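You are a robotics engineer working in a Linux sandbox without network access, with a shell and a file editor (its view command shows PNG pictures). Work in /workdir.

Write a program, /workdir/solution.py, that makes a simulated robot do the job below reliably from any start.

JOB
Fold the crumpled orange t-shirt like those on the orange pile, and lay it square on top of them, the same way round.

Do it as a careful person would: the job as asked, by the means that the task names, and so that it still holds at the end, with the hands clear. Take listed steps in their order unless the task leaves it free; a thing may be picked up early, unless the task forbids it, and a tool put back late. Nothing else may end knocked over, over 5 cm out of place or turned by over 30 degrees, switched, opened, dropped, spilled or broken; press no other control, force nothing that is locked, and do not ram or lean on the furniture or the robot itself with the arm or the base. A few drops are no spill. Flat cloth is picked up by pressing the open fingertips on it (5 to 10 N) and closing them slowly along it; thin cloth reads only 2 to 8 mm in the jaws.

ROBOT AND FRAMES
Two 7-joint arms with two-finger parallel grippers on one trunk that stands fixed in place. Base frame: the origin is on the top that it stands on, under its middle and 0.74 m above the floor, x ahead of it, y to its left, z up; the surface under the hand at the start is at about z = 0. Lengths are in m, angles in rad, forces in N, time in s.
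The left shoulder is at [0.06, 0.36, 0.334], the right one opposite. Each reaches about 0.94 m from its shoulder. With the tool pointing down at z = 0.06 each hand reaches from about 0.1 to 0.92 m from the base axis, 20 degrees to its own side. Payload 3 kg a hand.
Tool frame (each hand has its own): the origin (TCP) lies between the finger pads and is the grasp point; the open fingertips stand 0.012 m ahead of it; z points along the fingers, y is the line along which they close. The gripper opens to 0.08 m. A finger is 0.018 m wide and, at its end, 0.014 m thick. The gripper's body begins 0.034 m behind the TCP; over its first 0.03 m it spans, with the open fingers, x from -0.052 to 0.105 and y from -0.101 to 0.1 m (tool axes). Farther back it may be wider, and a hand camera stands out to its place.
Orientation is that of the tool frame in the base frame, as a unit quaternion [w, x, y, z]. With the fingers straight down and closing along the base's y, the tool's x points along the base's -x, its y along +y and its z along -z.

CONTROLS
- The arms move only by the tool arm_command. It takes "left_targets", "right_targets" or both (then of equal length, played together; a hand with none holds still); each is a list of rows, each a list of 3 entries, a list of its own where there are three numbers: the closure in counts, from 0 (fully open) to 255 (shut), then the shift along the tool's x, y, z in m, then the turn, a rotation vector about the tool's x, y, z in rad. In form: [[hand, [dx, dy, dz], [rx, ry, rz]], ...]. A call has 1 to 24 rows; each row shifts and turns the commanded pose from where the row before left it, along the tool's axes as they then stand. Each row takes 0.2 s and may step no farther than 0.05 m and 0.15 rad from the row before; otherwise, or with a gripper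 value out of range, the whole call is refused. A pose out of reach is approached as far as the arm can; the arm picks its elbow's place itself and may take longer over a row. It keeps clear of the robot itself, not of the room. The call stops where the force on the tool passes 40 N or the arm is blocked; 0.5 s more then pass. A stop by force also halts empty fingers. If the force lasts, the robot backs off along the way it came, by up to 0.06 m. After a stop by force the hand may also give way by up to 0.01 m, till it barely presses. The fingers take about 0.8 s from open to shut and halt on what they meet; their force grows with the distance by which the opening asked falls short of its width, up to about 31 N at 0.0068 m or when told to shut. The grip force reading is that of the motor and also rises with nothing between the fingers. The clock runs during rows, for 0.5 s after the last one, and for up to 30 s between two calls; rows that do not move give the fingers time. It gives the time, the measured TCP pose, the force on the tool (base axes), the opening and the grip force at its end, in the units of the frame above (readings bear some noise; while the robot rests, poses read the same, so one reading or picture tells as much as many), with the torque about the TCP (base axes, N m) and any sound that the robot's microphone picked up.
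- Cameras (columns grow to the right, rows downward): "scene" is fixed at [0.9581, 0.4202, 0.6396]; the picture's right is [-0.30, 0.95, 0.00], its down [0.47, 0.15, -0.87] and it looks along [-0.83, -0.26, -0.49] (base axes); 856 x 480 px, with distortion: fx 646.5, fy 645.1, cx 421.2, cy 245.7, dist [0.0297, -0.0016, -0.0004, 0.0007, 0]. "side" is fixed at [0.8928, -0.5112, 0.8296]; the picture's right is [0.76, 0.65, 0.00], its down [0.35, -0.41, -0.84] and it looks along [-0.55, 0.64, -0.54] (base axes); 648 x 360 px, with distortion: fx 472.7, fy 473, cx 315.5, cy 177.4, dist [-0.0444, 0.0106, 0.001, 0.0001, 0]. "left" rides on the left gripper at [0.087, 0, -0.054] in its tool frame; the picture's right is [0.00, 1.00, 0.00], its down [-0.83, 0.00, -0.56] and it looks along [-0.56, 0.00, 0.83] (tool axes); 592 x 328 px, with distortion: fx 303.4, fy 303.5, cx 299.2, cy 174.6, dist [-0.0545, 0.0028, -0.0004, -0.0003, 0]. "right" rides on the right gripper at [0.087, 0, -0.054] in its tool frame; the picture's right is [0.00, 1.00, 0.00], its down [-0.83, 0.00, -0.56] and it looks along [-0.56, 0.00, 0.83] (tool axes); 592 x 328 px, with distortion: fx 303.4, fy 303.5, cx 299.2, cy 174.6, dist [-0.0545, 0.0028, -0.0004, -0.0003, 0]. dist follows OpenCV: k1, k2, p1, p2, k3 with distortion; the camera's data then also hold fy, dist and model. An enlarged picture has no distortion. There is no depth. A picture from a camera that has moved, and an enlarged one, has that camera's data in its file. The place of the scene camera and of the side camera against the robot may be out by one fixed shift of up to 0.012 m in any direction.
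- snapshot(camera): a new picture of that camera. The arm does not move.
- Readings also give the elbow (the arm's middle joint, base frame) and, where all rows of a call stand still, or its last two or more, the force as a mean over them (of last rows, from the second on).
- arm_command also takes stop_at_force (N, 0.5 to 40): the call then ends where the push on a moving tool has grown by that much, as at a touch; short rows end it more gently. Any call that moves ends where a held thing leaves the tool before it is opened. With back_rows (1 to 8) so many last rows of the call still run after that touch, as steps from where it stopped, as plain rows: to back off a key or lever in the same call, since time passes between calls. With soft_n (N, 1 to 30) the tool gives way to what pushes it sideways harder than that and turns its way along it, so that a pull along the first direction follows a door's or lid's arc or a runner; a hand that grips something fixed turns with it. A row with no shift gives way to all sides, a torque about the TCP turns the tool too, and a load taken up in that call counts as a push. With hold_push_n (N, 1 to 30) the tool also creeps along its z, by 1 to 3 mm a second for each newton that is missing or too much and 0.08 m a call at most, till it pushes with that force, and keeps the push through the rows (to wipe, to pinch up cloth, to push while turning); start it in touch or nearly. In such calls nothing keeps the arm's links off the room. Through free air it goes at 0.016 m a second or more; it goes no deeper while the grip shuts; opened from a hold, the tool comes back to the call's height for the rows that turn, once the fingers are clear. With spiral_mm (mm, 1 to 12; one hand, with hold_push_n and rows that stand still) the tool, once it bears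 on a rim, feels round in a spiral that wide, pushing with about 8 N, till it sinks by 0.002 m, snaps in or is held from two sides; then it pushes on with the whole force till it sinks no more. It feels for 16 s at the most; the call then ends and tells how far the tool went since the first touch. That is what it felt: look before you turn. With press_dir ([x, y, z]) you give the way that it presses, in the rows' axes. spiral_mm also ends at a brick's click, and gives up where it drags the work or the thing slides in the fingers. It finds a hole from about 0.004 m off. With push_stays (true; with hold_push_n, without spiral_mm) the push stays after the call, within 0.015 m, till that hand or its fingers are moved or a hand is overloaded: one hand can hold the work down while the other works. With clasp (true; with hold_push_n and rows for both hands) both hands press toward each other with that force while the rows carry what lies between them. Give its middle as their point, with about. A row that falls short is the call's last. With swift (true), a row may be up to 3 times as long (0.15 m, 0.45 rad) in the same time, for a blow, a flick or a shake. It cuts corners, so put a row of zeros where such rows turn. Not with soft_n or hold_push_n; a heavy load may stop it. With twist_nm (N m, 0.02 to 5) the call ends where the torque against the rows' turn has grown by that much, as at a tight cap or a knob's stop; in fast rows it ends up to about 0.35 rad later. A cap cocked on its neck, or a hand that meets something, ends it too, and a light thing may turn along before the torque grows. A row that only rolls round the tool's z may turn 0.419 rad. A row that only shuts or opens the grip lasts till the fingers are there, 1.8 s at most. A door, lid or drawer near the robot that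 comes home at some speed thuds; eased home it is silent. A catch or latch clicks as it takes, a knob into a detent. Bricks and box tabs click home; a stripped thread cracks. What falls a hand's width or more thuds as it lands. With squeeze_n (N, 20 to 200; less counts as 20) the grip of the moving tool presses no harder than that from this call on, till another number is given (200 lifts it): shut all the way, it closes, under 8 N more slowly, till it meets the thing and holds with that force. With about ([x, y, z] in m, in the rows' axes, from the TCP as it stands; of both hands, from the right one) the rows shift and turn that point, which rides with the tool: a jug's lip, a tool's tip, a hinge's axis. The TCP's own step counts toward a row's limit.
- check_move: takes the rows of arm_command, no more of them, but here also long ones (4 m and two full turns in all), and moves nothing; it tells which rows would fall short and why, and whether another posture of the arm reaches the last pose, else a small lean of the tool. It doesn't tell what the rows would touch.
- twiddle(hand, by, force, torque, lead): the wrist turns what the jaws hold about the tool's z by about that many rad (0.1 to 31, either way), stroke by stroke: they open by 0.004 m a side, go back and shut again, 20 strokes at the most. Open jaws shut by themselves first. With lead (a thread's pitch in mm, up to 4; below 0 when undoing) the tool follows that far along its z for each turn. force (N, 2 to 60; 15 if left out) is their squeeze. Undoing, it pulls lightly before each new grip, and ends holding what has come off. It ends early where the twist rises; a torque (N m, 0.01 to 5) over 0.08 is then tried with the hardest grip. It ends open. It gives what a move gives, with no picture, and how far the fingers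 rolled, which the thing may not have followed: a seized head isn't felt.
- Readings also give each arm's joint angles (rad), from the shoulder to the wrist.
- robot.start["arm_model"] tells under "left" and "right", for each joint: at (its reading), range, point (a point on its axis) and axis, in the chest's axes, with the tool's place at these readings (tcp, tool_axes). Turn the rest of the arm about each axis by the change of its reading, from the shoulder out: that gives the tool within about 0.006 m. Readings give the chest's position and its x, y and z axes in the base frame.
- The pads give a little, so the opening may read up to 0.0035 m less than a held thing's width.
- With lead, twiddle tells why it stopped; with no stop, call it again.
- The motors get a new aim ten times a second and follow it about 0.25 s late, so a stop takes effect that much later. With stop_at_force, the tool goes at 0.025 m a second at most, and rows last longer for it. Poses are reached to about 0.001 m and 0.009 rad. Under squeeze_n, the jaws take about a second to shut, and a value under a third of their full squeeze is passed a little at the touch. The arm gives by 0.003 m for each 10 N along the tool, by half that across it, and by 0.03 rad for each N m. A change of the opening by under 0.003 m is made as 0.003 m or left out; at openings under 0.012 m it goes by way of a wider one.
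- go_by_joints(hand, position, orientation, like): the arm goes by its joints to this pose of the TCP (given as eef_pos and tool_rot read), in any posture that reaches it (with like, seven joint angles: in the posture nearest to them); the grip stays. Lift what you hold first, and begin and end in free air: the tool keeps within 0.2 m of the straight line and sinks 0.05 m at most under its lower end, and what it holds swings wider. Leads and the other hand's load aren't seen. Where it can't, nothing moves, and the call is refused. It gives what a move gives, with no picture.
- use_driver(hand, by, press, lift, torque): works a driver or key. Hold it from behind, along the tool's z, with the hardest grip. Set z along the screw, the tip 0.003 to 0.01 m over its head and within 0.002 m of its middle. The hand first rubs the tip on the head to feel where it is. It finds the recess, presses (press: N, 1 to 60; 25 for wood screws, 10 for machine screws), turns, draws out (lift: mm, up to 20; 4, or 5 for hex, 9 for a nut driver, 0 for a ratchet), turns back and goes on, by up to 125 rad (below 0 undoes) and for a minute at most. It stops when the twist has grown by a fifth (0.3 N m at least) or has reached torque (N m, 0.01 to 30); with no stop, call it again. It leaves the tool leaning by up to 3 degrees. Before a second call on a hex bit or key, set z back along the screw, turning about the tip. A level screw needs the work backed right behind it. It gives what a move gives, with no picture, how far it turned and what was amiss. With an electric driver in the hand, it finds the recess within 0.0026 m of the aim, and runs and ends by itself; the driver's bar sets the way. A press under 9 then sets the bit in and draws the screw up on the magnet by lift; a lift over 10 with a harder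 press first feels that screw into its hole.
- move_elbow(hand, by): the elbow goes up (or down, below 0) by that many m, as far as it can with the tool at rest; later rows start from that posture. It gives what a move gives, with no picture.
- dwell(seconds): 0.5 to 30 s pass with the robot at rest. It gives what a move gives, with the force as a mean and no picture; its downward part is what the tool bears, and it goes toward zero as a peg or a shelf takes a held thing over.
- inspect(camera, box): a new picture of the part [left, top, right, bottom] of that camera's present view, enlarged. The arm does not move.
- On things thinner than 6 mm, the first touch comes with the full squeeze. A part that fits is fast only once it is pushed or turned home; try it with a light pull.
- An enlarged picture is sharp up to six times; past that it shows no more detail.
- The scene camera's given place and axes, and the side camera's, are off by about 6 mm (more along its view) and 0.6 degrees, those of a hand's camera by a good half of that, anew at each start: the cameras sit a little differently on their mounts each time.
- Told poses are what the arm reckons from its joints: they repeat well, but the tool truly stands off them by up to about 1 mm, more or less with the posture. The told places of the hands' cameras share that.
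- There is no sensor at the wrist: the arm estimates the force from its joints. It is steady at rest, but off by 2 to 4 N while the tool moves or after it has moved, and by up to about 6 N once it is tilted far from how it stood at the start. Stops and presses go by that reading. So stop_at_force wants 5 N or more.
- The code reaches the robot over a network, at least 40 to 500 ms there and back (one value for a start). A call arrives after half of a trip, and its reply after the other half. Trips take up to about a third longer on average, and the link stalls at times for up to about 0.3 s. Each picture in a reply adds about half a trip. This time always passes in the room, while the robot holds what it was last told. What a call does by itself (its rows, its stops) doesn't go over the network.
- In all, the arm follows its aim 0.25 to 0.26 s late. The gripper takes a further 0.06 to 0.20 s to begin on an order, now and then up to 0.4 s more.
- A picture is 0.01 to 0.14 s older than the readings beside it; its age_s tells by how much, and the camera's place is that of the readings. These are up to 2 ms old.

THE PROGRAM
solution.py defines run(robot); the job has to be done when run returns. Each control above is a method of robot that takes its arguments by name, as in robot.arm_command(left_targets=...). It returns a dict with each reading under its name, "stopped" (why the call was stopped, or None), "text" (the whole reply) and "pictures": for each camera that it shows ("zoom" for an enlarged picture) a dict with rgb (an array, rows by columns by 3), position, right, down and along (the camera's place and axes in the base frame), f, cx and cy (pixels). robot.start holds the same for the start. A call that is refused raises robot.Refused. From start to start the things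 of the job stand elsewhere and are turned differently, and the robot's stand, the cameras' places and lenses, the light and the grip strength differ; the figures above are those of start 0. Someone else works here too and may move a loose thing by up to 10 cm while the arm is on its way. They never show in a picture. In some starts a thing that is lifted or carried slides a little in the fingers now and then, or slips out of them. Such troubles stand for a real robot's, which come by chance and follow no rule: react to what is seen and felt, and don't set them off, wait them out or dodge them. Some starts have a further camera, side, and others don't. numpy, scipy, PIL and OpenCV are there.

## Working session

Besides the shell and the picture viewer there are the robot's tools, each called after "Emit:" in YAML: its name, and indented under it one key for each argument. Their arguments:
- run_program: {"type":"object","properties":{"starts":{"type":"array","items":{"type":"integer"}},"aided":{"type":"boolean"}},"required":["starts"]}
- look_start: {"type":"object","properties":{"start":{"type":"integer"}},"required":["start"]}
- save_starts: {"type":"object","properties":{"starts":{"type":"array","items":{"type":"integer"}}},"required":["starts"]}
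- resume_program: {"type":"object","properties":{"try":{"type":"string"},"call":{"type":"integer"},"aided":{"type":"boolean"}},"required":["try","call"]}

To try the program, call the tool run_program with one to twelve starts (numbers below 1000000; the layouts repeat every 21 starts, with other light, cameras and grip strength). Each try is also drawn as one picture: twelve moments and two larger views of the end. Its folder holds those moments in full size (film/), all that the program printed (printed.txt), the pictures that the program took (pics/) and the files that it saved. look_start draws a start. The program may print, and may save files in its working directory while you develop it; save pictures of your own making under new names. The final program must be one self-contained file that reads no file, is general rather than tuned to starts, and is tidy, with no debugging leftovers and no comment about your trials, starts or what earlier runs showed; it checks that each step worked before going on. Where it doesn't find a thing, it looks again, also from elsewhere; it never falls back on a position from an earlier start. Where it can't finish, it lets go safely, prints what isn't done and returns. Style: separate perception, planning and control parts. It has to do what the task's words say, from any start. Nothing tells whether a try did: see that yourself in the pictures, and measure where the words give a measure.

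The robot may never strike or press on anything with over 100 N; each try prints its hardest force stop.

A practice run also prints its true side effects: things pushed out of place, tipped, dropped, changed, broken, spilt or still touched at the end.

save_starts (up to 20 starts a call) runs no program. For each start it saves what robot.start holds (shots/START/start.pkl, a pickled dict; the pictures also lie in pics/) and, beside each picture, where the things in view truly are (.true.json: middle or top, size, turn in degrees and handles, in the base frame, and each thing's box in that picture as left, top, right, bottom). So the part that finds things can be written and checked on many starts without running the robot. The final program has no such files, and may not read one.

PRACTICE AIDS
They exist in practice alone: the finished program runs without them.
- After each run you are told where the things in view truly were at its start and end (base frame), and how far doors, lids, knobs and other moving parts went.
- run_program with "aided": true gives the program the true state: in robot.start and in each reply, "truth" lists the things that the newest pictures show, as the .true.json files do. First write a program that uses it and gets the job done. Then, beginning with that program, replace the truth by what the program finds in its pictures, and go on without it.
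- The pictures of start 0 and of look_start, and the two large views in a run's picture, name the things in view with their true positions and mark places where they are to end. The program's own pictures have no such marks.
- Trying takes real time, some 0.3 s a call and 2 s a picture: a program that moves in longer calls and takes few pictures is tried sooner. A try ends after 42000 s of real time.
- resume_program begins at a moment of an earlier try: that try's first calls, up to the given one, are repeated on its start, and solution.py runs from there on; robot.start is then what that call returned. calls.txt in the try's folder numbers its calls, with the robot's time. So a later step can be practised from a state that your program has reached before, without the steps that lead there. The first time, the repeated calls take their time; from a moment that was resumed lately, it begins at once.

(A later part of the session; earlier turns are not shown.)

```bash
cd /workdir; cat src/c_plan.py
```

```text
# ======================================================================== planning

DOWN = np.diag([-1.0, 1.0, -1.0])
OPEN = 0.08
FIXED, PRESSING, LOOSE = (0, 0, 0), (0.35, 0.2, 0.03), (1.0, 0.6, 0.6)
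HOLDING, CARRYING = (0.3, 0.3, 0.3), (0.3, 0.5, 0.6)


def attitude(yaw, lean):
    """Tool axes for fingers that point down, turned by yaw and then tipped toward lean (x, y in rad)."""
    zero = np.zeros_like(yaw)
    tip = Rotation.from_rotvec(np.stack([lean[..., 1], -lean[..., 0], zero], -1).reshape(-1, 3))
    turn = Rotation.from_rotvec(np.stack([zero, zero, yaw], -1).reshape(-1, 3))
    return (tip * turn).as_matrix().reshape(np.shape(yaw) + (3, 3)) @ DOWN


def at(point, height):
    return np.array([point[0], point[1], height])


class Key:
    """A wanted pose on a hand's route: x, y, z, yaw and lean.

    Yaw, pitch and roll may give by about their slack where the arms need it, x and y by their play.
    The yaw of a key with a grasp counts from the yaw of that grasp, so that the cloth isn't wrung.
    """

    def __init__(self, position, yaw=0.0, lean=(0.0, 0.0), slack=LOOSE, grasp=None, play=0.0):
        self.wanted = np.array([*position, yaw, *lean], float)
        self.slack = np.array([play, play, 0, *slack], float)
        self.parent, self.inherited = grasp, np.array([0, 0, 0, 1, 0, 0])

    @property
    def position(self):
        return self.wanted[:3]

    def moved_to(self, position, yaw=0.0, lean=(0.0, 0.0), slack=FIXED, play=0.0):
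        """A key at another place, whose whole attitude counts from this one's."""
        key = Key(position, yaw, lean, slack, self, play)
        key.inherited = np.array([0, 0, 0, 1, 1, 1])
        return key

    def above(self, height, slack=FIXED, aslant=(0.0, 0.0)):
        return self.moved_to(self.position + height * at(aslant, 1), slack=slack)


class Detour(Key):
    """The middle of a stretch through free air, which may lie off the straight way."""

    def __init__(self):
        super().__init__((0, 0, 0))
        self.slack[:3] = 0.08


@dataclass
class Leg:
    """A straight stretch of a route. Hands without a key stay; ease starts and ends it gently."""
    stage: str
    keys: dict
    speed: float = 0.45
    opening: float = None
    ease: bool = False
    poses: dict = None


@dataclass
class Route:
    """Legs, one after the other. Where it is reversible, the jaws may take the cloth either way round."""
    legs: list = field(default_factory=list)
    reversible: bool = True
    cost: float = 0.0

    def add(self, *arguments, **options):
        self.legs.append(Leg(*arguments, **options))

    def travel(self, stage, keys, opening):
        self.add(stage, {side: Detour() for side in keys}, speed=0.6, opening=opening)
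        self.add(stage, keys, speed=0.6)

    def last(self, side):
        return [leg.keys[side] for leg in self.legs if side in leg.keys][-1]

    def stage(self, *names):
        return [leg for leg in self.legs if leg.stage in names]

    def narrow(self, by):
        """Brings the hands closer while they lay the cloth down and let go."""
        for leg in self.stage('lay', 'leave'):
            step = np.pad(unit((leg.poses['left'] - leg.poses['right'])[:2]) * by / 2, (0, 4))
            leg.poses = {side: pose - SIGN[side] * step for side, pose in leg.poses.items()}


class ArmModel:
    """Both arms: follows tool paths by least joint motion and tells where they would run into trouble."""
    HAND_BALLS = np.array([[0, 0, -0.25, 0.05], [0, 0, -0.185, 0.05], [0, 0, -0.12, 0.05],
                           *[[0, y, -0.066, 0.036] for y in (-0.072, -0.024, 0.024, 0.072)],
                           [0.05, 0, -0.07, 0.022], [0.088, 0, -0.056, 0.022], [-0.036, 0, -0.08, 0.02],
                           [0, -0.03, -0.01, 0.02], [0, 0.03, -0.01, 0.02]])
    HAND_CORNERS = np.array([*[[x, y, -0.034] for x in (-0.025, 0.025) for y in (-0.101, 0, 0.101)],
                             [0.105, 0, -0.04], [-0.052, 0, -0.045]])
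    MAST_BALLS = np.array([[-0.12 * z, 0, z] for z in np.arange(0.05, 0.8, 0.07)])
    ARM_RADII = np.array([0.095, 0.075] + [0.065] * 5 + [0.06] * 7)
    GAP = 0.035
    LENGTH = 0.708                          # from the shoulder to the wrist, nearly stretched
    WRIST = np.array([-0.088, 0.2104])      # outward and up from the TCP, with the fingers down

    def __init__(self, start):
        def part(name):
            return np.array([start['arm_model'][side][name] for side in SIDES], float)

        chest, axes = np.array(start['chest position']), np.array(start['chest axes'])
        points = chest + np.concatenate([part('point'), part('tcp')[:, None]], 1) @ axes
        self.shoulders, self.links = points[:, 0], np.diff(points, axis=1)
        self.rest, self.axes = part('at'), part('axis') @ axes
        self.tool = (part('tool_axes') @ axes).swapaxes(1, 2)
        self.cross = np.cross(np.eye(3), self.axes[..., None, :])
        self.low, self.high = part('range')[..., 0] + 0.14, part('range')[..., 1] - 0.12
        self.low[:, 3], self.low[:, 5] = 0.62, -0.1     # an arm stays bent and its wrist unflipped
        self.low[:, 6], self.high[:, 6] = self.low[:, 6] + 0.15, self.high[:, 6] - 0.15

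    def easy_yaw(self, side, position):
        """The yaw in the middle of the wrist's range."""
        return heading(position - self.shoulders[SIDES.index(side)]) - SIGN[side] * np.pi / 4

    def lacking_lean(self, side, pose):
        """The lean to add to a pose, away from the shoulder, that brings the wrist within the arm's length."""
        offset = pose[:3] - self.shoulders[SIDES.index(side)]
        outward, tilts = unit(offset[:2]), np.linspace(-0.8, 1.3, 43)
        wrists = [np.linalg.norm(offset[:2]), offset[2]] + turned(self.WRIST, tilts)
        least = tilts[np.maximum(np.linalg.norm(wrists, axis=1), self.LENGTH).argmin()]
        return outward * max(least - pose[4:] @ outward, 0)

    def pose_of(self, side, position, axes, joints):
        """A measured pose as position, yaw and lean; the last joint tells how far the wrist is wound."""
        lean = unit(axes[:2, 2]) * np.arccos(np.clip(-axes[2, 2], -1, 1))
        yaw = heading((attitude(0.0, lean) @ DOWN).T @ -axes[:, 0])
        wound = self.easy_yaw(side, position) + SIGN[side] * (joints[6] - (self.low + self.high)[0, 6] / 2)
        return np.array([*position, wound + wrapped(yaw - wound), *lean])

    def plain_posture(self, side, position, joints):
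        """Joint angles like the given ones, but with the elbow straight above the arm's line."""
        bearing = -SIGN[side] * heading(position - self.shoulders[SIDES.index(side)])
        return [bearing, joints[1], 0.0, joints[3], 0.0, joints[5], bearing]

    def _forward(self, joints):
        """The joints' places and then the TCP, the joints' axes, and the tool's axes."""
        angle = (joints - self.rest)[..., None, None]
        frames = np.eye(3) + np.sin(angle) * self.cross + (1 - np.cos(angle)) * (self.cross @ self.cross)
        for index in range(1, 7):
            frames[..., index, :, :] = frames[..., index - 1, :, :] @ frames[..., index, :, :]
        links = np.einsum('...ij,...j->...i', frames, self.links)
        points = self.shoulders[:, None] + np.cumsum(np.insert(links, 0, 0, axis=-2), -2)
        return points, np.einsum('...ij,...j->...i', frames, self.axes), frames[..., -1, :, :] @ self.tool

    def _track(self, joints, positions, tools):
        """The joint angles along paths given as (path, time, hand, ...)."""
        joints, history = np.broadcast_to(joints, (len(positions), 2, 7)), []
        for position, tool in zip(positions.swapaxes(0, 1), tools.swapaxes(0, 1)):
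            for _ in range(2):
                points, axes, now = self._forward(joints)
                error = np.concatenate([position - points[..., -1, :], np.cross(now, tool, axis=-2).sum(-1) / 2], -1)
                jacobian = np.concatenate([np.cross(axes, points[..., -1:, :] - points[..., :-1, :]), axes], -1)
                square = jacobian.swapaxes(-1, -2) @ jacobian + 6e-4 * np.eye(6)
                joints = joints + (jacobian @ np.linalg.solve(square, error[..., None]))[..., 0].clip(-0.5, 0.5)
            history.append(joints)
        return np.stack(history, 1)

    def _balls(self, points, axes):
        """Centres of the balls that cover each arm from its base to its wrist."""
        shoulder, upper, elbow, wrist = (points[..., index, :] for index in (0, 2, 3, 5))
        balls = [shoulder * [1, 1, 0.15], shoulder * [1, 1, 0.6]]
        balls += [shoulder + side * 0.055 * axes[..., 1, :] for side in (-1, 1)]
        balls += [shoulder + share * (upper - shoulder) for share in (0.35, 0.7, 1)]
        balls += [elbow + side * 0.05 * axes[..., 3, :] for side in (-1, 1)]
        balls += [elbow + share * (wrist - elbow) for share in (0.25, 0.5, 0.75)]
        balls += [wrist + side * 0.03 * axes[..., 5, :] for side in (-1, 1)]
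        return np.stack(balls, -2)

    def _stretch(self, positions, fingers):
        """The least distance from each shoulder to its wrist, which circles the fingers' line."""
        offset = positions - self.WRIST[1] * fingers - self.shoulders
        return np.hypot((offset * fingers).sum(-1), np.linalg.norm(np.cross(offset, fingers), axis=-1) + self.WRIST[0])

    def troubles(self, joints, poses, pile):
        """For paths (path, time, hand, pose): by how much each kind of margin is missed, 1 being little."""
        def excess(amounts):
            return np.linalg.norm(np.maximum(amounts, 0).reshape(poses.shape[:2] + (-1,)), axis=-1)

        def crowding(first, second, reach):
            squares = ((first ** 2).sum(-1)[..., None] + (second ** 2).sum(-1)[..., None, :]
                       - 2 * first @ second.swapaxes(-1, -2))
            return excess(reach + self.GAP - np.sqrt(np.maximum(squares, 0)))

        positions, tools = poses[..., :3], attitude(poses[..., 3], poses[..., 4:])
        joints = self._track(joints, positions, tools)
        points, axes, _ = self._forward(joints)
        hand, corners = (positions[..., None, :] + local[:, :3] @ tools.swapaxes(-1, -2)
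                         for local in (self.HAND_BALLS, self.HAND_CORNERS))
        arm, hand_radii = self._balls(points, axes), self.HAND_BALLS[:, 3]
        whole, radii = np.concatenate([arm, hand], -2), np.append(self.ARM_RADII, hand_radii)
        kinds = [excess(np.maximum(self.low - joints, joints - self.high)) / 0.03,
                 excess(self._stretch(positions, tools[..., 2]) - self.LENGTH) / 0.003,
                 crowding(whole[:, :, 0], whole[:, :, 1], radii[:, None] + radii) / 0.005,
                 crowding(hand, arm[..., :7, :], hand_radii[:, None] + self.ARM_RADII[:7] - 0.01) / 0.005,
                 crowding(whole, self.MAST_BALLS, radii[:, None] + 0.04) / 0.005,
                 excess(0.015 - corners[..., 2]) / 0.003]
        if pile is not None:
            above = corners[..., 2] - PILE_HEIGHT
            kinds.append(excess(0.015 - np.maximum(pile.distance(corners[..., :2]), above)) / 0.003)
            # Past the pile the room is unknown: nothing goes there low down or beside the shoulder.
            drift = 0.2 * np.maximum(self.shoulders[0, 0] - whole[..., 0], 0)
            past = whole[..., 1] + radii + drift - max(pile.centre[1] + 0.17, self.shoulders[0, 1] + 0.14)
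            unknown = np.maximum(0.12 - (whole[..., 2] - radii), 0.08 - (whole[..., 0] - radii))
            kinds.append(excess(np.minimum(past, unknown)) / 0.01)
        return np.stack(kinds, -1)


class RouteFitter:
    """Bends a route's keys so that both arms can follow it, clear of everything."""

    def __init__(self, model, route, poses, joints, pile):
        self.model, self.route, self.joints, self.pile = model, route, joints, pile
        self.keys, self.sides = [Key(pose[:3], pose[3], pose[4:], FIXED) for pose in poses], list(SIDES)
        self.index = [[0, 1]]
        for leg in route.legs:
            self.index.append([self._enter(side, leg.keys[side]) if side in leg.keys else before
                               for side, before in zip(SIDES, self.index[-1])])
        self.wanted = np.array([key.wanted for key in self.keys])
        self.slack = np.array([key.slack for key in self.keys])
        self.free = self.slack > 0
        self.starts = np.unique([self._first_guess(dict(zip(SIDES, flips)))
                                 for flips in ((0, 0), (0, 1), (1, 0), (1, 1))], axis=0)
        steps = abs(np.diff(self._corners(self._poses(self.starts)[1]), axis=1))
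        needed = np.maximum(np.linalg.norm(steps[..., :3], axis=-1) / 0.11, steps[..., 3] / 0.55).max((0, 2))
        self.times = np.concatenate([leg + np.arange(1, count + 1) / count
                                     for leg, count in enumerate(np.ceil(needed + 1e-6))])
        # Hands that start inside a margin may take the first legs to leave it.
        inside = model.troubles(joints, np.array(poses)[None, None], pile)[0]
        self.allowance = inside * np.clip(2 - self.times, 0, 1)[:, None]

    def _enter(self, side, key):
        if key not in self.keys:
            if key.parent:
                self._enter(side, key.parent)
            self.keys.append(key)
            self.sides.append(side)
        return self.keys.index(key)

    def _first_guess(self, flips):
        """The jaws can close either way round: the way that is easier for the wrist, or the other.

        Far from its shoulder a hand has to lean.
        """
        bends = np.zeros_like(self.wanted)
        for index, (key, side) in enumerate(zip(self.keys, self.sides)):
            if key.slack[3] and not key.parent and not isinstance(key, Detour):
                off = self.model.easy_yaw(side, key.position) - key.wanted[3]
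                rest = wrapped(2 * off) / 2 if self.route.reversible else wrapped(off)
                flip = flips[side] and self.route.reversible and any(other.parent is key for other in self.keys)
                bends[index, 3] = off - rest + flip * np.pi * np.sign(rest)
            if key.slack[4] and not isinstance(key, Detour):
                bends[index, 4:] = self.model.lacking_lean(side, self._poses(bends[self.free][None])[1][0, index])
        return bends[self.free]

    def _poses(self, unknowns):
        bends = np.zeros((len(unknowns),) + self.wanted.shape)
        bends[:, self.free] = unknowns
        poses = self.wanted + bends
        for index, key in enumerate(self.keys):
            if key.parent:
                poses[:, index] += key.inherited * poses[:, self.keys.index(key.parent)]
        return bends, poses

    def _corners(self, poses):
        """Both hands' poses at the start and at the end of each leg."""
        corners = poses[:, self.index]
        for leg, row in enumerate(self.index):
            for hand, index in enumerate(row):
                if isinstance(self.keys[index], Detour):
                    corners[:, leg, hand] += (corners[:, leg - 1, hand] + corners[:, leg + 1, hand]) / 2
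< truncated lines 281-308 >
...in leg.keys}
        return self.route if self._troubles(poses).max() < 2.5 else None


@dataclass
class Spot:
    """Where to pinch: the jaws close across the way inward, from that opening, on cloth that high."""
    point: np.ndarray
    inward: np.ndarray
    height: float = 0.0
    opening: float = 0.05
    lean: tuple = (0.0, 0.0)

    @classmethod
    def at_corner(cls, point, inward, opening=0.05):
        return cls(point + (opening / 2 - 0.003) * inward, inward, opening=opening)


@dataclass
class Hold:
    """A way to hang the shirt between the hands, with its measures."""
    span: float             # the hands' distance, with the cloth taut
    depth: float            # how far the cloth hangs below them
    breadth: float          # how far it reaches to either side of their middle


BY_DIAGONAL = Hold(0.55, 0.30, 0.30)
BY_SLEEVES = Hold(0.47, 0.353, 0.27)
BY_HEM = Hold(0.312, 0.455, 0.25)


@dataclass
class Course:
    """The hands' middle lays the cloth down from start to end; the left hand goes on its left (1) or right (-1)."""
    start: np.ndarray
    end: np.ndarray
    handed: int = 1

    @property
    def way(self):
        return unit(self.end - self.start)


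class Planner:
    """Draws up the routes of the job's moves, in a work area beside the pile."""
    HANG_HEIGHT = 0.62
    TRAIL_HEIGHT = 0.27
    TRAIL_LINE = 0.42
    RELEASE_HEIGHT = 0.02
    GRIP_OUT = 0.072                # from the strip's middle to each hand
    FIRST_ON_PILE, LAST_ON_PILE = -0.115, 0.092     # the hands' way, from the pile's middle
    NEAREST, FARTHEST = 0.195, 0.937    # their limits there: ahead of the base, and from the right shoulder

    def __init__(self, pile, table):
        self.pile = pile
        self.left_edge = pile.centre[1] - 0.125
        inside = np.array([self.TRAIL_LINE, self.left_edge - 0.28])
        self.far_edge = inside[0] + table.reach(inside, AHEAD, 0.3)
        self.right_edge = inside[1] - table.reach(inside, -LEFTWARD, 0.12)
        self.middle = np.array([self.TRAIL_LINE, min(0.0, inside[1])])

    # ---- looking

    @staticmethod
    def look_keys(shift=0.0):
        return {side: Key((0.363, SIGN[side] * 0.2 + shift, 0.64), 0.0, (-0.35, 0.0), FIXED) for side in SIDES}

    def pile_keys(self):
        """The left hand's camera looks straight down on the pile."""
        return {'left': Key(at(self.pile.centre + 0.06 * AHEAD, 0.5), 0.0, (-0.6, 0.0), FIXED),
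                'right': self.look_keys()['right']}

    @staticmethod
    def aside_key(side):
        """Out of the other hand's way, looking at the work area."""
        return Key((0.42, SIGN[side] * 0.38, 0.58), 0.0, (-0.3, -SIGN[side] * 0.4), (0.1, 0.1, 0.1), play=0.02)

    @classmethod
    def to_look(cls, poses, goals):
        route = Route()
        low = {side: Key(pose[:3], pose[3], pose[4:], FIXED) for side, pose in poses.items() if pose[2] < 0.15}
        if low:
            cls._let_go(route, low)
        route.travel('return', goals, OPEN)
        return route

    # ---- taking and letting go

    @staticmethod
    def _reach(route, spots):
        """Down to the spots from above. Gives the grasps."""
        grasps = {side: Key(at(spot.point, spot.height + 0.021), heading(spot.inward), spot.lean, PRESSING)
                  for side, spot in spots.items()}
        route.travel('reach', {side: key.above(0.1, HOLDING) for side, key in grasps.items()},
                     max(spot.opening for spot in spots.values()))
        route.add('reach', {side: key.above(0.03) for side, key in grasps.items()}, speed=0.35)
        route.add('reach', grasps, speed=0.15)
        return grasps

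    @staticmethod
    def _let_go(route, ends, aslant=(0.0, 0.0)):
        route.add('leave', ends, opening=0.035)
        route.add('leave', {side: key.above(0.04, FIXED, aslant) for side, key in ends.items()}, speed=0.2)
        route.add('leave', {side: key.above(0.13, LOOSE, aslant) for side, key in ends.items()})

    @classmethod
    def _finish(cls, route):
        """The hands let go, rise clear of the cloth and go back to look."""
        cls._let_go(route, route.legs[-1].keys)
        route.travel('return', cls.look_keys(), OPEN)
        return route

    def put_down(self, poses, holding, share):
        """The hands lower what they hold, so far toward the work area's middle; a free hand gets out of the way."""
        route = Route()
        now = {side: Key(pose[:3], pose[3], pose[4:], FIXED) for side, pose in poses.items()}
        for side in set(SIDES) - set(holding):
            route.add('lay', {side: now[side].above(0.08, LOOSE)})
            route.travel('lay', {side: self.aside_key(side)}, OPEN)
        shift = share * (self.middle - np.mean([poses[side][:2] for side in holding], axis=0))
        for height in (max(poses[side][2] for side in holding), 0.07):
            route.add('lay', {side: Key(at(poses[side][:2] + shift, height), grasp=now[side]) for side in holding},
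                      speed=0.25)
        return route

    # ---- spreading

    def fetch(self, spot):
        """The left hand lifts the cloth off the pile and lays it on the work area."""
        route = Route()
        route.add('reach', {'right': self.aside_key('right')}, speed=0.6)
        grasp = self._reach(route, {'left': spot})['left']
        for stage, point, height in (('lift', (spot.point + [0.5, spot.point[1]]) / 2, 0.5),
                                     ('lay', self.middle + 0.2 * LEFTWARD, 0.42), ('lay', self.middle - 0.1 * LEFTWARD, 0.06)):
            route.add(stage, {'left': Key(at(point, height), grasp=grasp)}, speed=0.3)
        return self._finish(route)

    def trail(self, spot):
        """The right hand hangs the cloth up and drags it to the right, so that its lowest point trails."""
        route = Route()
        route.add('reach', {'left': self.aside_key('left')}, speed=0.6)
        grasp = self._reach(route, {'right': spot})['right']
        start = np.array([self.TRAIL_LINE, min(0.12, self.left_edge - 0.15)])
        end = np.array([self.TRAIL_LINE, max(start[1] - 0.56, self.right_edge + 0.07)])
        turn = wrapped(2 * (np.pi / 2 - heading(spot.inward))) / 2
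        route.add('lift', {'right': Key(at((2 * spot.point + start) / 3, 0.33), turn / 2, grasp=grasp)})
        route.add('lift', {'right': Key(at(start, self.HANG_HEIGHT), turn, grasp=grasp)}, speed=0.3, ease=True)
        for stage, point, height in (('lay', (start + end) / 2, self.TRAIL_HEIGHT + 0.04),
                                     ('lay', end, self.TRAIL_HEIGHT), ('leave', end, 0.06)):
            route.add(stage, {'right': Key(at(point, height), turn, grasp=grasp)}, speed=0.35)
        self._let_go(route, {'right': route.last('right')})
        return route

    def course_ahead(self, hold):
        y = min(0.0, self.left_edge - hold.breadth)
        end = min(0.31 + hold.depth, 0.69, self.far_edge - 0.035)
        return Course(np.array([end - hold.depth - 0.045, y]), np.array([end, y]))

    def course_across(self, hold, sign):
        """To the left (1) or to the right (-1), with the left hand on the course's right."""
        x, left = min(0.42, self.far_edge - hold.breadth), min(0.24, self.left_edge - 0.035)
        return Course(*np.array([[x, left - hold.depth - 0.05], [x, left]])[::sign], handed=-1)

    def courses(self, hold, handed):
        """Where to lay the shirt down. By its hem, it falls face up if the wearer's left goes on the course's left."""
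        if hold is BY_HEM and handed < 0:
            return [self.course_across(hold, sign) for sign in (-1, 1)]
        return [self.course_ahead(hold)]

    def spread(self, spots, places, hold, course):
        """Both hands hang the cloth up by two points and lay it down, dragging it straight.

        A hand without a spot holds its point already. The route has the cloth taut from its laying on.
        """
        route = Route()
        grasps = self._reach(route, spots)
        points = {side: spots[side].point if side in spots else places[side][:2] for side in SIDES}
        between, line = (points['left'] + points['right']) / 2, points['left'] - points['right']
        last_line = wrapped(heading(course.way) + (course.handed - 1) * np.pi / 2) + np.pi / 2
        swing = last_line - (np.pi / 2 + wrapped(heading(line) - np.pi / 2))

        def yaw(side, share):
            """Turned so far toward the yaw at which the pleat in the jaws points at the other hand."""
            if side not in spots:
                return last_line
            return share * (swing + wrapped(2 * (heading(line) - heading(spots[side].inward))) / 2)

        def keys(point, z, pitch=0.0, span=hold.span, share=1.0, toe=0.0, slack=HOLDING, play=0.0):
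            half = direction(last_line - (1 - share) * swing) * span / 2
            return {side: Key(at(point + SIGN[side] * half, z), yaw(side, share) - SIGN[side] * course.handed * toe,
                              -course.way * pitch, slack, grasps.get(side), play) for side in SIDES}

        slack_span = min(np.linalg.norm(line), hold.span - 0.04)
        top = np.clip(course.start, [0.32, -0.2], [0.5, 0.1])
        first_height = max([0.55 * hold.depth] + [places[side][2] for side in SIDES if side not in spots])
        route.add('lift', keys(0.6 * between + 0.4 * top, first_height, span=slack_span, share=0.4,
                               slack=LOOSE, play=0.015), speed=0.35)
        route.add('lift', keys(top, hold.depth + 0.07, span=slack_span, slack=LOOSE), speed=0.35)
        taut = keys(top, hold.depth + 0.07)
        route.add('stretch', {side: route.last(side).moved_to(taut[side].position) for side in SIDES}, speed=0.2)
        route.add('lay', keys(course.start, hold.depth + 0.03, slack=LOOSE), speed=0.2, ease=True)
        route.add('lay', keys(course.end - 0.06 * course.way, 0.07, pitch=0.3), speed=0.3)
        route.add('lay', keys(course.end, self.RELEASE_HEIGHT, pitch=0.25, toe=0.4), speed=0.15)
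        return self._finish(route)

    # ---- folding

    def tuck(self, spots, outward):
        """Both hands lift the line of a fold till the side hangs free, and lay it back with the side underneath."""
        route = Route()
        grasps = self._reach(route, spots)
        middle = np.mean([spot.point for spot in spots.values()], axis=0)
        for stage, inward, height, lean, speed in (
                ('lift', 0.09, 0.11, 0.0, 0.25), ('lift', 0.17, 0.215, 0.0, 0.25), ('lay', 0.10, 0.10, 0.15, 0.2),
                ('lay', 0.04, 0.05, 0.3, 0.2), ('lay', -0.01, 0.022, 0.3, 0.15)):
            route.add(stage, {side: grasps[side].moved_to(
                at(spot.point - outward * inward + 0.002 * unit(spot.point - middle), height),
                lean=-outward * lean, slack=HOLDING) for side, spot in spots.items()}, speed=speed)
        return self._finish(route)

    def last_on_pile(self, short, across=0.0):
        """Where a hand's way onto the pile ends. Short of the fold's place, that is higher and a little to the right."""
        return at(self.pile.point(self.LAST_ON_PILE - short, across - 0.7 * short),
                  PILE_HEIGHT + np.sqrt(0.035 ** 2 + 0.27 * short))

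    def shortfall(self, right_shoulder, grip_out):
        """How far short of the fold's place the right hand runs out of reach."""
        shorts = np.arange(0, 0.06, 0.002)
        ends = np.array([self.last_on_pile(short, -grip_out) for short in shorts])
        return shorts[np.maximum(np.linalg.norm(ends - right_shoulder, axis=1), self.FARTHEST).argmin()]

    def onto_pile(self, spots, middle, late, short):
        """Both hands lift the strip by its middle, so that it hangs double, and lay it on the pile from its collar end.

        Where the arms are crowded, the ends touch down so much too late. Where the right hand has to let go
        so much too soon, the left one finishes alone.
        """
        route = Route(reversible=False)
        grasps = self._reach(route, spots)
        turn = wrapped(self.pile.angle + np.pi / 2 - heading(spots['left'].point - spots['right'].point))

        def keys(position, turn=turn, pitch=0.0):
            return {side: Key(position + at(1.03 * turned(spot.point - middle, turn), 0), turn,
                              turned(np.array(spot.lean), turn) - direction(self.pile.angle) * pitch, CARRYING, grasps[side])
                    for side, spot in spots.items()}

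        start = self.pile.point(self.FIRST_ON_PILE, 0)
        start = self.pile.point(self.FIRST_ON_PILE + max(self.NEAREST - start[0], 0) + late, 0.3 * short)
        before, clear = np.array([max(start[0] + 0.03, 0.32), start[1] - 0.03]), PILE_HEIGHT + 0.285
        route.add('lift', keys(at(middle, 0.13), turn=0.0), speed=0.15)
        route.add('lift', keys(at(middle, clear), turn=0.0), speed=0.2)
        route.add('lay', keys(at(before, clear), pitch=0.2), speed=0.17, ease=True)
        route.add('lay', keys(at(start, clear - 0.02), pitch=0.6), speed=0.09, ease=True)
        route.add('lay', keys(at(start, clear - 0.065), pitch=0.6), speed=0.1)
        route.add('lay', keys(at(self.pile.point(self.LAST_ON_PILE - 0.06, -0.3 * short), PILE_HEIGHT + 0.08 + short),
                              pitch=0.35), speed=0.2)
        ends = keys(self.last_on_pile(0), pitch=0.3)
        if short:
            early = {'left': keys(self.last_on_pile(0, -short) + [0, 0, short / 2], pitch=0.3)['left'],
                     'right': keys(self.last_on_pile(short), pitch=0.3)['right']}
            route.add('lay', early, speed=0.12)
            self._let_go(route, {'right': early['right']}, aslant=-LEFTWARD)
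            del ends['right']
        route.add('leave' if short else 'lay', ends, speed=0.12)
        self._let_go(route, ends)
        route.add('return', {'right': Key(at(self.middle + 0.1 * LEFTWARD, 0.4))})
        route.travel('return', self.pile_keys(), OPEN)
        return route


def corner_pairs(shirt):
    """The corners by which to lay the shirt down, best first: those for both hands, the hold, and
    whether the wearer's left (1) or right (-1) is in the left hand.

    Laid by its hem it falls flat. Laid by its sleeves it shows both corners of its hem.
    """
    rated = []
    for name, hold, detour in (('hem', BY_HEM, 0), ('sleeve', BY_SLEEVES, 7)):
        corners = {sign: shirt.corner(name, sign) for sign in (1, -1)}
        doubt = corners[1].doubt + corners[-1].doubt
        for sign in (1, -1):
            line = corners[sign].point - corners[-sign].point
            swing = wrapped(np.pi / 2 - heading(line))
            if doubt < 10 + detour and abs(swing) < 2.1 and np.linalg.norm(line) > 0.15:
                handed = sign * shirt.left
                rated.append((doubt + detour + swing ** 2 - handed / 2,
                              {'left': corners[sign], 'right': corners[-sign]}, hold, handed))
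    return [entry[1:] for entry in sorted(rated, key=lambda entry: entry[0])]
```

```bash
cd /workdir; cat src/d_control.py
```

```text
# ======================================================================== control

class Mishap(Exception):
    """A move didn't work out; the job has to look again."""


class Hands:
    """Sends routes to the robot and checks what comes of them."""
    ROW_TIME = 0.2
    MOST_ROWS = 24
    SHUT = 0.012

    def __init__(self, robot):
        self.robot, self.state = robot, robot.start
        self.model = ArmModel(robot.start)
        self.aim = {side: self._measured(side) for side in SIDES}
        self.opening = {side: min(self.state[side + '_width'], OPEN) for side in SIDES}

    def _measured(self, side):
        w, x, y, z = self.state[side + '_tool_rot']
        axes = Rotation.from_quat([x, y, z, w]).as_matrix()
        return self.model.pose_of(side, np.array(self.state[side + '_eef_pos']), axes, self.state[side + '_joint angles'])

    @property
    def places(self):
        return {side: self.aim[side][:3].copy() for side in SIDES}

    def fit(self, route, pile):
        joints = np.array([self.state[side + '_joint angles'] for side in SIDES])
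        return RouteFitter(self.model, route, [self.aim[side] for side in SIDES], joints, pile).fit()

    def _send(self, rows, **options):
        """Plays rows, each {side: (pose, opening)}. Tells whether the hands came to their end."""
        targets, largest = {}, 0.0
        for side in rows[0]:
            poses = np.array([self.aim[side]] + [row[side][0] for row in rows])
            axes = attitude(poses[:, 3], poses[:, 4:])
            shifts = np.einsum('rji,rj->ri', axes[:-1], np.diff(poses[:, :3], axis=0))
            turns = Rotation.from_matrix(axes[:-1].swapaxes(1, 2) @ axes[1:]).as_rotvec()
            largest = max(largest, np.linalg.norm(shifts, axis=1).max() / 0.05, np.linalg.norm(turns, axis=1).max() / 0.15)
            targets[side + '_targets'] = [[round(255 * (1 - row[side][1] / OPEN)), shift.round(6).tolist(), turn.round(6).tolist()]
                                          for row, shift, turn in zip(rows, shifts, turns)]
        if largest > 0.99:
            options['swift'] = True
        self.state = self.robot.arm_command(**targets, **options)
        arrived = not self.state['stopped']
        for side, (pose, opening) in rows[-1].items():
            self.aim[side], self.opening[side] = pose, opening
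            off = self._measured(side) - pose
            arrived &= np.linalg.norm(off[:3]) < 0.02 and abs(wrapped(off[3])) + np.linalg.norm(off[4:]) < 0.15
        if not arrived or 'hold_push_n' in options:
            self.aim.update({side: self._measured(side) for side in rows[0]})
        return arrived

    def _rows(self, legs):
        now = {side: (self.aim[side], self.opening[side]) for side in SIDES if any(side in leg.keys for leg in legs)}
        rows = []
        for leg in legs:
            steps = {side: pose - now[side][0] for side, pose in leg.poses.items()}
            haste = 1.6 if leg.ease else 1.0
            count = max(int(np.ceil(max(np.linalg.norm(step[:3]) / min(leg.speed * self.ROW_TIME, 0.14 / haste),
                                        (abs(step[3]) + np.linalg.norm(step[4:])) * haste / 0.4, 1e-3)))
                        for step in steps.values())
            shares = np.arange(1, count + 1) / count
            for share in (1 - np.cos(np.pi * shares)) / 2 if leg.ease else shares:
                rows.append({side: (pose + share * steps[side], opening if leg.opening is None else leg.opening)
                             if side in steps else (pose, opening) for side, (pose, opening) in now.items()})
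            now = rows[-1]
        return rows

    def follow(self, legs):
        rows = self._rows(legs)
        for first in range(0, len(rows), self.MOST_ROWS):
            if not self._send(rows[first:first + self.MOST_ROWS]):
                raise Mishap(self.state['stopped'] or 'a hand fell short')

    def settle(self, side, pose):
        """Takes an empty hand to a pose in free air, in a plain posture: elbows drift round in time."""
        joints = self.state[side + '_joint angles']
        if abs(joints[2]) < 0.3 and abs(self.aim[side] - pose).max() < 0.01:
            return
        x, y, z, w = Rotation.from_matrix(attitude(pose[3], pose[4:])).as_quat().tolist()
        try:
            self.state = self.robot.go_by_joints(hand=side, position=pose[:3].tolist(), orientation=[w, x, y, z],
                                                 like=self.model.plain_posture(side, pose[:3], joints))
        except self.robot.Refused:
            return
        self.aim[side] = self._measured(side)

    def holds(self, side):
        return self.opening[side] == 0 and self.state[side + '_width'] > 0.0006

    def require_hold(self, sides):
        for side in sides:
            if not self.holds(side):
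                raise Mishap(f'the {side} hand holds no cloth')

    def pinch(self, sides, force):
        """Presses the open fingertips on the cloth and shuts them along it. Where they jam, it goes on from there."""
        for _ in range(3):
            widths = {side: min(self.state[side + '_width'], self.opening[side] or OPEN) for side in sides}
            if max(widths.values()) < self.SHUT:
                break
            rest = {side: (self.aim[side], width if width > self.SHUT else 0.0) for side, width in widths.items()}
            self._send([rest] * 4 + [{side: (self.aim[side], 0.0) for side in sides}], hold_push_n=force)
            if not self.state['stopped']:
                break
        self.require_hold(sides)

    def stretch(self, legs):
        """Moves the hands apart till the cloth between them is taut. Gives by how much it is short."""
        rows = self._rows(legs)[:self.MOST_ROWS]
        whole = self._send(rows, stop_at_force=5)
        self.require_hold(SIDES)
        left_over = sum(np.linalg.norm((rows[-1][side][0] - self.aim[side])[:2]) for side in SIDES)
        return 0.0 if whole else left_over + 0.015

    def pictures(self, sides):
        return [self.robot.snapshot(camera=side)['pictures'][side] for side in sides]
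```

```bash
cd /workdir; cat src/e_job.py; cat dev/debug.py
```

```text
# ======================================================================== the job

FOLD_LINES = (0.106, 0.090)     # from the shirt's middle to a side's fold, at the hem and at the shoulder
STRIP = np.array([LENGTH - 0.025, 0.195])
FOLD_BELOW_COLLAR = 0.236
TRAIL_SAG = 0.16                # trailing cloth is so much longer than it reaches along the table
OVERHANG, PRINT_OFF = 0.022, 0.025


class Job:
    MOST_MOVES = 60
    MOST_LAYS = 5               # without hanging the shirt up anew
    LAST_RESTART, LAST_MOVE = 900, 1300     # by the robot's clock

    def __init__(self, robot):
        self.hands = Hands(robot)
        self.planner = self.pile = self.pile_print = self.table = None
        self.lays = self.times_face_up = self.times_untangled = 0

    # ---- looking

    def look(self, goals, cameras=SIDES):
        if any(abs(self.hands.aim[side] - goals[side].wanted).max() > 0.01 for side in SIDES):
            route = Planner.to_look(self.hands.aim, goals)
            self.hands.follow(route.legs if self.hands.fit(route, self.pile) else route.stage('leave'))
        for side in SIDES:
            self.hands.settle(side, goals[side].wanted)
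        return View(self.hands.pictures(cameras))

    def note_pile(self, pile, pile_print):
        self.pile, self.pile_print = pile, pile_print
        self.planner = Planner(pile, self.table)

    def survey(self):
        """Finds the pile and the shirt beside it, looking from other places too if need be.

        Gives the shirt's region and the points of its print, or None if there is only the pile.
        """
        for shift in (0.0, 0.12, -0.12):
            view = self.look(Planner.look_keys(shift))
            pile = find_pile(view)
            self.table = self.table or view.table()
            found = (pile or self.pile) and find_shirt(view, pile[0] if pile else self.pile)
            if pile and (found or not self.pile):
                self.note_pile(*pile)
            if found:
                return found
        if not self.pile:
            raise Mishap('the pile is not to be seen')
        return None

    def face_up_shirt(self):
        """The shirt's region and the middle of its print."""
        found = self.survey()
        if not found or len(found[1]) * CELL ** 2 < 0.5 * PRINT_AREA:
            raise Mishap('the print no longer shows')
        return found[0], found[1].mean(0)

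    # ---- moving

    def first_fit(self, routes):
        for route in routes:
            if self.hands.fit(route, self.pile):
                return route
        raise Mishap('the arms cannot follow the route')

    def best_fit(self, routes):
        fitted = [route for route in routes if self.hands.fit(route, self.pile)]
        if not fitted:
            raise Mishap('the arms cannot follow the route')
        return min(fitted, key=lambda route: route.cost)

    def take(self, route, sides, force=7):
        """Reaches for the cloth, pinches it and lifts it."""
        self.hands.follow(route.stage('reach'))
        self.hands.pinch(sides, force)
        self.hands.follow(route.stage('lift'))
        self.hands.require_hold(sides)

    def carry(self, route, sides=SIDES, force=7):
        """Follows a route from the pinch to its end."""
        self.take(route, sides, force)
        if route.stage('stretch'):
            route.narrow(self.hands.stretch(route.stage('stretch')))
        self.hands.follow(route.stage('lay'))
        self.hands.require_hold(route.stage('lay')[-1].keys)
        self.hands.follow(route.stage('leave', 'return'))

    def recover(self):
        """Puts down what the hands hold."""
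        holding = [side for side in SIDES if self.hands.holds(side)]
        if holding and max(self.hands.places[side][2] for side in holding) > 0.09:
            for share in (1.0, 0.5, 0.0):
                route = self.planner.put_down(self.hands.aim, holding, share)
                if self.hands.fit(route, self.pile):
                    return self.hands.follow(route.legs)

    # ---- spreading the shirt

    def outer_spots(self, region):
        """Spots at the tips of a heap, the best first; a new one leads after each hang that led nowhere."""
        tips = []
        for tip, _ in sorted(map(region.tip, direction(np.arange(12) * np.pi / 6)), key=lambda found: -found[1]):
            if self.table.distance(tip) < -0.02 and all(np.linalg.norm(tip - other) > 0.06 for other in tips):
                tips.append(tip)
        first = self.times_untangled % max(len(tips), 1)
        return [Spot.at_corner(tip, region.inward(tip)) for tip in tips[first:] + tips[:first]]

    def fetch(self, spots):
        self.carry(self.first_fit(map(self.planner.fetch, spots)), ['left'])

    def fetch_from_pile(self):
        self.times_untangled += 1
        along = (-0.05, 0.0, 0.05)[self.times_untangled % 3]
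        self.fetch(Spot(self.pile.point(along, 0), way, PILE_HEIGHT + 0.025) for way in (AHEAD, LEFTWARD))

    def trail(self, route):
        """Hangs the shirt up and trails it. Gives a spot at the trailing end and its distance from the hand."""
        self.take(route, ['right'])
        self.hands.follow(route.stage('lay'))
        self.hands.require_hold(['right'])
        found = find_shirt(View(self.hands.pictures(['left'])), self.pile)
        if not found:
            raise Mishap('the trailing cloth is not to be seen')
        end = found[0].tip(LEFTWARD)[0]
        length = np.linalg.norm(self.hands.places['right'][:2] - end) + TRAIL_SAG
        return Spot.at_corner(end, found[0].inward(end), opening=0.04), length

    def untangle(self, region):
        """Whatever it hangs from, the lowest point of a shirt is a corner. Twice over, that gives
        two corners far apart, by which it is laid down with a single crease.
        """
        spots = self.outer_spots(region)
        self.times_untangled += 1
        self.lays = 0
        route = next((route for route in map(self.planner.trail, spots) if self.hands.fit(route, self.pile)), None)
        if not route:
            return self.fetch(spots)
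        for enough in (0.52, 0.46, 0.45, 0.43, 0.0):
            spot, length = self.trail(route)
            if length > enough:
                break
            self.hands.follow(route.stage('leave'))
            route = self.first_fit([self.planner.trail(spot)])
        course = self.planner.course_ahead(BY_DIAGONAL)
        self.carry(self.first_fit([self.planner.spread({'left': spot}, self.hands.places, BY_DIAGONAL, course)]), ['left'])
        self.times_untangled = 0

    def lay_again(self, shirt):
        """Lays the shirt down by the best pair of its corners that can be taken. Tells whether there was one."""
        if self.lays >= self.MOST_LAYS or not shirt.open and shirt.misfit > 0.011:
            return False
        for corners, hold, handed in corner_pairs(shirt):
            spots = {side: Spot.at_corner(corner.point, corner.inward) for side, corner in corners.items()}
            for course in self.planner.courses(hold, handed):
                route = self.planner.spread(spots, self.hands.places, hold, course)
                if self.hands.fit(route, self.pile):
                    self.lays += 1
                    self.carry(route)
                    return True
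        return False

    # ---- folding it

    def ready_to_fold(self, shirt):
        """Whether it lies flat, face up and turned like the pile. Each time, a little more is put up with."""
        if not (shirt.open and shirt.left == 1 and abs(wrapped(heading(-shirt.up) - self.pile.angle)) < 0.6):
            return False
        self.times_face_up += 1
        return shirt.unevenness() < min(0.025 + 0.005 * self.times_face_up, 0.04)

    def tuck(self, region, collar, up, outward):
        """Tucks one side under."""
        hem, shoulder = collar - 0.37 * up + FOLD_LINES[0] * outward, collar - 0.12 * up + FOLD_LINES[1] * outward
        to_hem = min(region.reach(hem, -up, 0.01) - 0.014, self.table.reach(hem, -up, 0.03) - 0.02)
        spots = [Spot(hem - up * to_hem, up), Spot(shoulder + up * (region.reach(shoulder, up, 0.01) - 0.02), up)]
        self.carry(self.best_fit(self.planner.tuck(dict(zip(order, spots)), outward) for order in (SIDES, SIDES[::-1])))

    def tuck_sides(self, shirt, middle):
        """Tucks both sides under, a second time if need be; middle is that of the print. Gives the strip's region and its box."""
        region, across = shirt.region, turned(shirt.up, np.pi / 2)
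        collar, hem = find_collar(region, shirt.up, middle), shirt.point(0, 0.1)
        hem = hem + across * (region.reach(hem, across, 0.03) - region.reach(hem, -across, 0.03)) / 2
        up = unit(collar - hem)
        for outward in turned(up, np.array([np.pi / 2, -np.pi / 2])):
            for _ in range(2):
                self.tuck(region, collar, up, outward)
                region, middle = self.face_up_shirt()
                collar = find_collar(region, up, middle)
                if ((region.outline - collar) @ outward).max() < max(FOLD_LINES) + 0.035:
                    break
        strip = Box.around(region.points, square_heading(region.points, heading(up)), trim=0.03)
        if (abs(strip.size - STRIP) > [0.045, 0.025]).any() or strip.distance(region.outline).max() > 0.025:
            raise Mishap(f'with its sides tucked under, the shirt measures {strip.size[0]:.3f} by {strip.size[1]:.3f} m')
        return region, strip, collar

    def place(self, region, strip, collar):
        """Folds the strip in half on its way onto the pile. The wide, firm pinch takes the tucked sides too."""
        pile = find_pile(self.look(self.planner.pile_keys(), ['left']))
        if pile:
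            self.note_pile(*pile)
        up = direction(strip.angle)
        middle = strip.centre + up * ((collar - strip.centre) @ up - FOLD_BELOW_COLLAR)
        shoulder = self.hands.model.shoulders[1]
        far = self.planner.shortfall(shoulder, Planner.GRIP_OUT) > 0
        spots = {}
        for side in SIDES:
            inward, stretched = turned(up, SIGN[side] * np.pi / 2), far and side == 'right'
            out = min(Planner.GRIP_OUT + 0.012 * stretched, region.reach(middle, -inward, 0.03) - 0.014)
            spots[side] = Spot(middle - out * inward, inward, 0.003, OPEN, (0.4 if stretched else 0.2) * inward)
        short = self.planner.shortfall(shoulder, 1.03 * np.linalg.norm(spots['right'].point - middle))
        self.carry(self.first_fit(self.planner.onto_pile(spots, middle, late, short + more) for late, more in
                                  ((0, 0), (0.01, 0), (0, 0.006), (0.02, 0), (0.01, 0.012), (0.035, 0), (0.03, 0.025))), force=10)

    def check_pile(self):
        """What is amiss with the shirt on the pile, or None."""
        overhang, print_off = misplacement(self.look(self.planner.pile_keys(), ['left']), self.pile, self.pile_print)
        if overhang > OVERHANG or print_off > PRINT_OFF:
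            return f'on the pile it sticks out by {overhang:.3f} m and its print is off by {print_off:.3f} m'
        return None

    # ---- the whole

    def advance(self):
        """Makes the next move that the shirt's state calls for. Tells whether it was laid on the pile."""
        found = self.survey()
        if not found:
            self.fetch_from_pile()
            return False
        region, teal = found
        shirt = Shirt(region, teal) if region.area > 0.45 * SHIRT.area else None
        if shirt and self.ready_to_fold(shirt):
            self.lays = self.MOST_LAYS
            self.place(*self.tuck_sides(shirt, teal.mean(0)))
            return True
        if not (shirt and self.lay_again(shirt)):
            self.untangle(region)
        return False

    def let_go(self):
        try:
            self.recover()
            self.look(Planner.look_keys())
        except Mishap as mishap:
            print('The hands did not get back to rest:', mishap)

    def run(self):
        problem = 'it does not come to lie flat'
        for _ in range(self.MOST_MOVES):
            try:
                self.recover()
                if self.advance():
                    problem = self.check_pile()
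                    if not problem:
                        print('The shirt lies folded on its pile.')
                        return
                    if self.hands.state['clock'] > self.LAST_RESTART:
                        break
                    print('Starting over:', problem)
                    self.fetch_from_pile()
            except Mishap as mishap:
                problem = mishap
                print('Trying again:', mishap)
            if self.hands.state['clock'] > self.LAST_MOVE:
                break
        self.let_go()
        print('Not done: the shirt does not lie neatly folded on its pile;', problem)


def run(robot):
    Job(robot).run()


# ---- development only
import time as _time, pickle as _pickle
_LOG = open('log.txt', 'w', buffering=1)
def log(*a): print(*a, file=_LOG)
def _r(v, n=3): return np.round(np.asarray(v, float), n).tolist()
def _wrap(cls, name, show=None):
    old = getattr(cls, name)
    def new(self, *a, **k):
        t = _time.process_time()
        if cls is Job: log('>>', name, 't=%.1f' % self.hands.state['clock'])
        out = old(self, *a, **k)
        if show: log('  ', name, show(self, out, a, k), 'cpu %.1f' % (_time.process_time() - t))
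        return out
    setattr(cls, name, new)
def _sent(self, out, a, k):
    s = self.state; T = s.get('truth', []); T = T if isinstance(T, list) else T.get('things', [])
    t = [{k: v for k, v in t.items() if k in ('own_corners', 'neck', 'top_z')} for t in T if t['name'] == 'orange t-shirt']
    return '%d rows t=%.1f real=%.0f %s %s' % (len(a[0]), s['clock'], _time.time() - _T0, 'ok' if out else 'SHORT ' + str(s['stopped'])[:90], k) + ''.join(
        '\n        %s p=%s F=%s w=%.4f q=%s' % (h[0], _r(s[h + '_eef_pos']), _r(s[h + '_wrist_force'], 1), s[h + '_width'], _r(s[h + '_joint angles'], 1)) for h in SIDES if h in a[0][0]) + ('\n        %s' % t if t and _TRUTH else '')
_troubles = RouteFitter._troubles
def _kept(self, poses):
    self.last = _troubles(self, poses); return self.last
RouteFitter._troubles = _kept
def _fit(self, out, a, k):
    tr = self.last[0]
    return '%s cost %.1f worst %s at leg %.1f' % ('ok' if out else 'NONE', self.route.cost, _r(tr.max(0), 1), self.times[tr.max(1).argmax()])
_T0 = _time.time(); _TRUTH = True; _LIMIT = 5400; _ONCE = True; _FILM = True
_wrap(Hands, '_send', _sent); _wrap(RouteFitter, 'fit', _fit)
_wrap(Hands, 'stretch', lambda s, o, a, k: 'short by %.3f' % o)
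_wrap(Job, 'trail', lambda s, o, a, k: 'length %.3f tail %s' % (o[1], _r(o[0].point)))
_wrap(Shirt, '__init__', lambda s, o, a, k: 'area %.2f open %d misfit %.1f uneven %.0f left %d teal %.4f lie %s %s' % (s.region.area / SHIRT.area, s.open, s.misfit * 1e3, s.unevenness() * 1e3, s.left, len(a[1]) * CELL ** 2, _r(s.lie, 2), [(n[0], g, _r(c.point), _r(c.doubt, 1)) for n in ('hem', 'sleeve') for g in (1, -1) for c in [s.corner(n, g)]]))
_wrap(Job, 'survey', lambda s, o, a, k: 'area %.2f' % (o[0].area / SHIRT.area) if o else 'nothing')
_note = Job.note_pile
def _noted(s, *a):
    _note(s, *a); log('   pile %s %.1f %s print %s' % (_r(s.pile.centre), np.degrees(s.pile.angle), _r(s.pile.size), _r(s.pile_print)))
Job.note_pile = _noted
for _n in ('untangle', 'lay_again', 'place', 'fetch'): _wrap(Job, _n)
_wrap(Job, 'tuck', lambda s, o, a, k: 'middle %s up %s' % (_r(a[1]), _r(a[2])))
_wrap(Job, 'tuck_sides', lambda s, o, a, k: 'strip %s %.1f %s out %.3f widths %s' % (_r(o[1].centre), np.degrees(o[1].angle), _r(o[1].size), o[1].distance(o[0].outline).max(),
      [[int(1e3 * o[0].reach(o[1].point(x, 0), direction(o[1].angle + g * np.pi / 2), 0.01)) for g in (-1, 1)] for x in (-.2, -.1, 0, .1, .18)]))
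_wrap(Planner, 'spread', lambda s, o, a, k: '%s %s %s' % ({h: _r(p.point) for h, p in a[0].items()}, a[2].span, _r([a[3].start, a[3].end], 2)))
_wrap(Planner, 'onto_pile', lambda s, o, a, k: '%s %s' % ({h: _r(p.point) for h, p in a[0].items()}, _r(a[2:])))
_misplacement = misplacement
def misplacement(view, pile, pile_print):
    for region, teal in view.garments(PILE_HEIGHT + 0.015):
        if region.distance(pile.centre) < 0:
            p = turned(region.points - pile.centre, -pile.angle)
            log('   TOP edges out (near, right, far, left)', _r(np.r_[-p.min(0), p.max(0)] - np.tile(pile.size / 2, 2)), 'print', _r(teal.mean(0) - pile_print) if len(teal) else None, len(teal) * CELL ** 2)
    return _misplacement(view, pile, pile_print)
_advance = Job.advance
def _limited(self):
    if _time.time() - _T0 > _LIMIT: raise SystemExit
    return _advance(self)
Job.advance = _limited
def zoom(robot, point, half=0.17):
    for camera in ('scene', 'side'):
        try:
            if camera not in _CAMS: _CAMS[camera] = robot.start.get('pictures', {}).get(camera) or robot.snapshot(camera=camera)['pictures'][camera]
            p = _CAMS[camera]; u, v = project(p, np.array(point, float)); s = p['f'] * half / np.linalg.norm(np.array(point) - p['position']); H, W = p['rgb'].shape[:2]
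            robot.inspect(camera=camera, box=[int(max(u - s, 0)), int(max(v - s * .65, 0)), int(min(u + s, W - 1)), int(min(v + s * .65, H - 1))])
        except Exception as e: log('zoom failed', str(e)[:60])
_CAMS = {}
_check = Job.check_pile
def _checked(self):
    out = _check(self); log('   check', out)
    if _FILM: zoom(self.hands.robot, at(self.pile.centre, 0.05), 0.22)
    if out and _ONCE: print('check:', out); raise SystemExit
    return out
Job.check_pile = _checked
_run = run
def run(robot):
    try: _run(robot)
    except SystemExit: print('stopped early')
```

```bash
cd /workdir; ls runs | tail -20; ls runs/020_start32; cat dev/lv.sh
```

```text
017_start0
017_start13
017_start2
017_start20
018_start0
018_start11
018_start2
018_start20
018_start41
018_start5
019_start13
019_start2
019_start23
019_start34
020_start21
020_start22
020_start23
020_start24
020_start32
020_start41
calls.txt
film
film.png
log.txt
pics
printed.txt
solution.py
#!/bin/bash
grep -v -E "^        |_send.* ok |fit ok|pile \[|>> survey|>> trail|survey area" $1/log.txt | sed -E 's/ cpu [0-9.]+//' | cut -c1-${2:-250}
```

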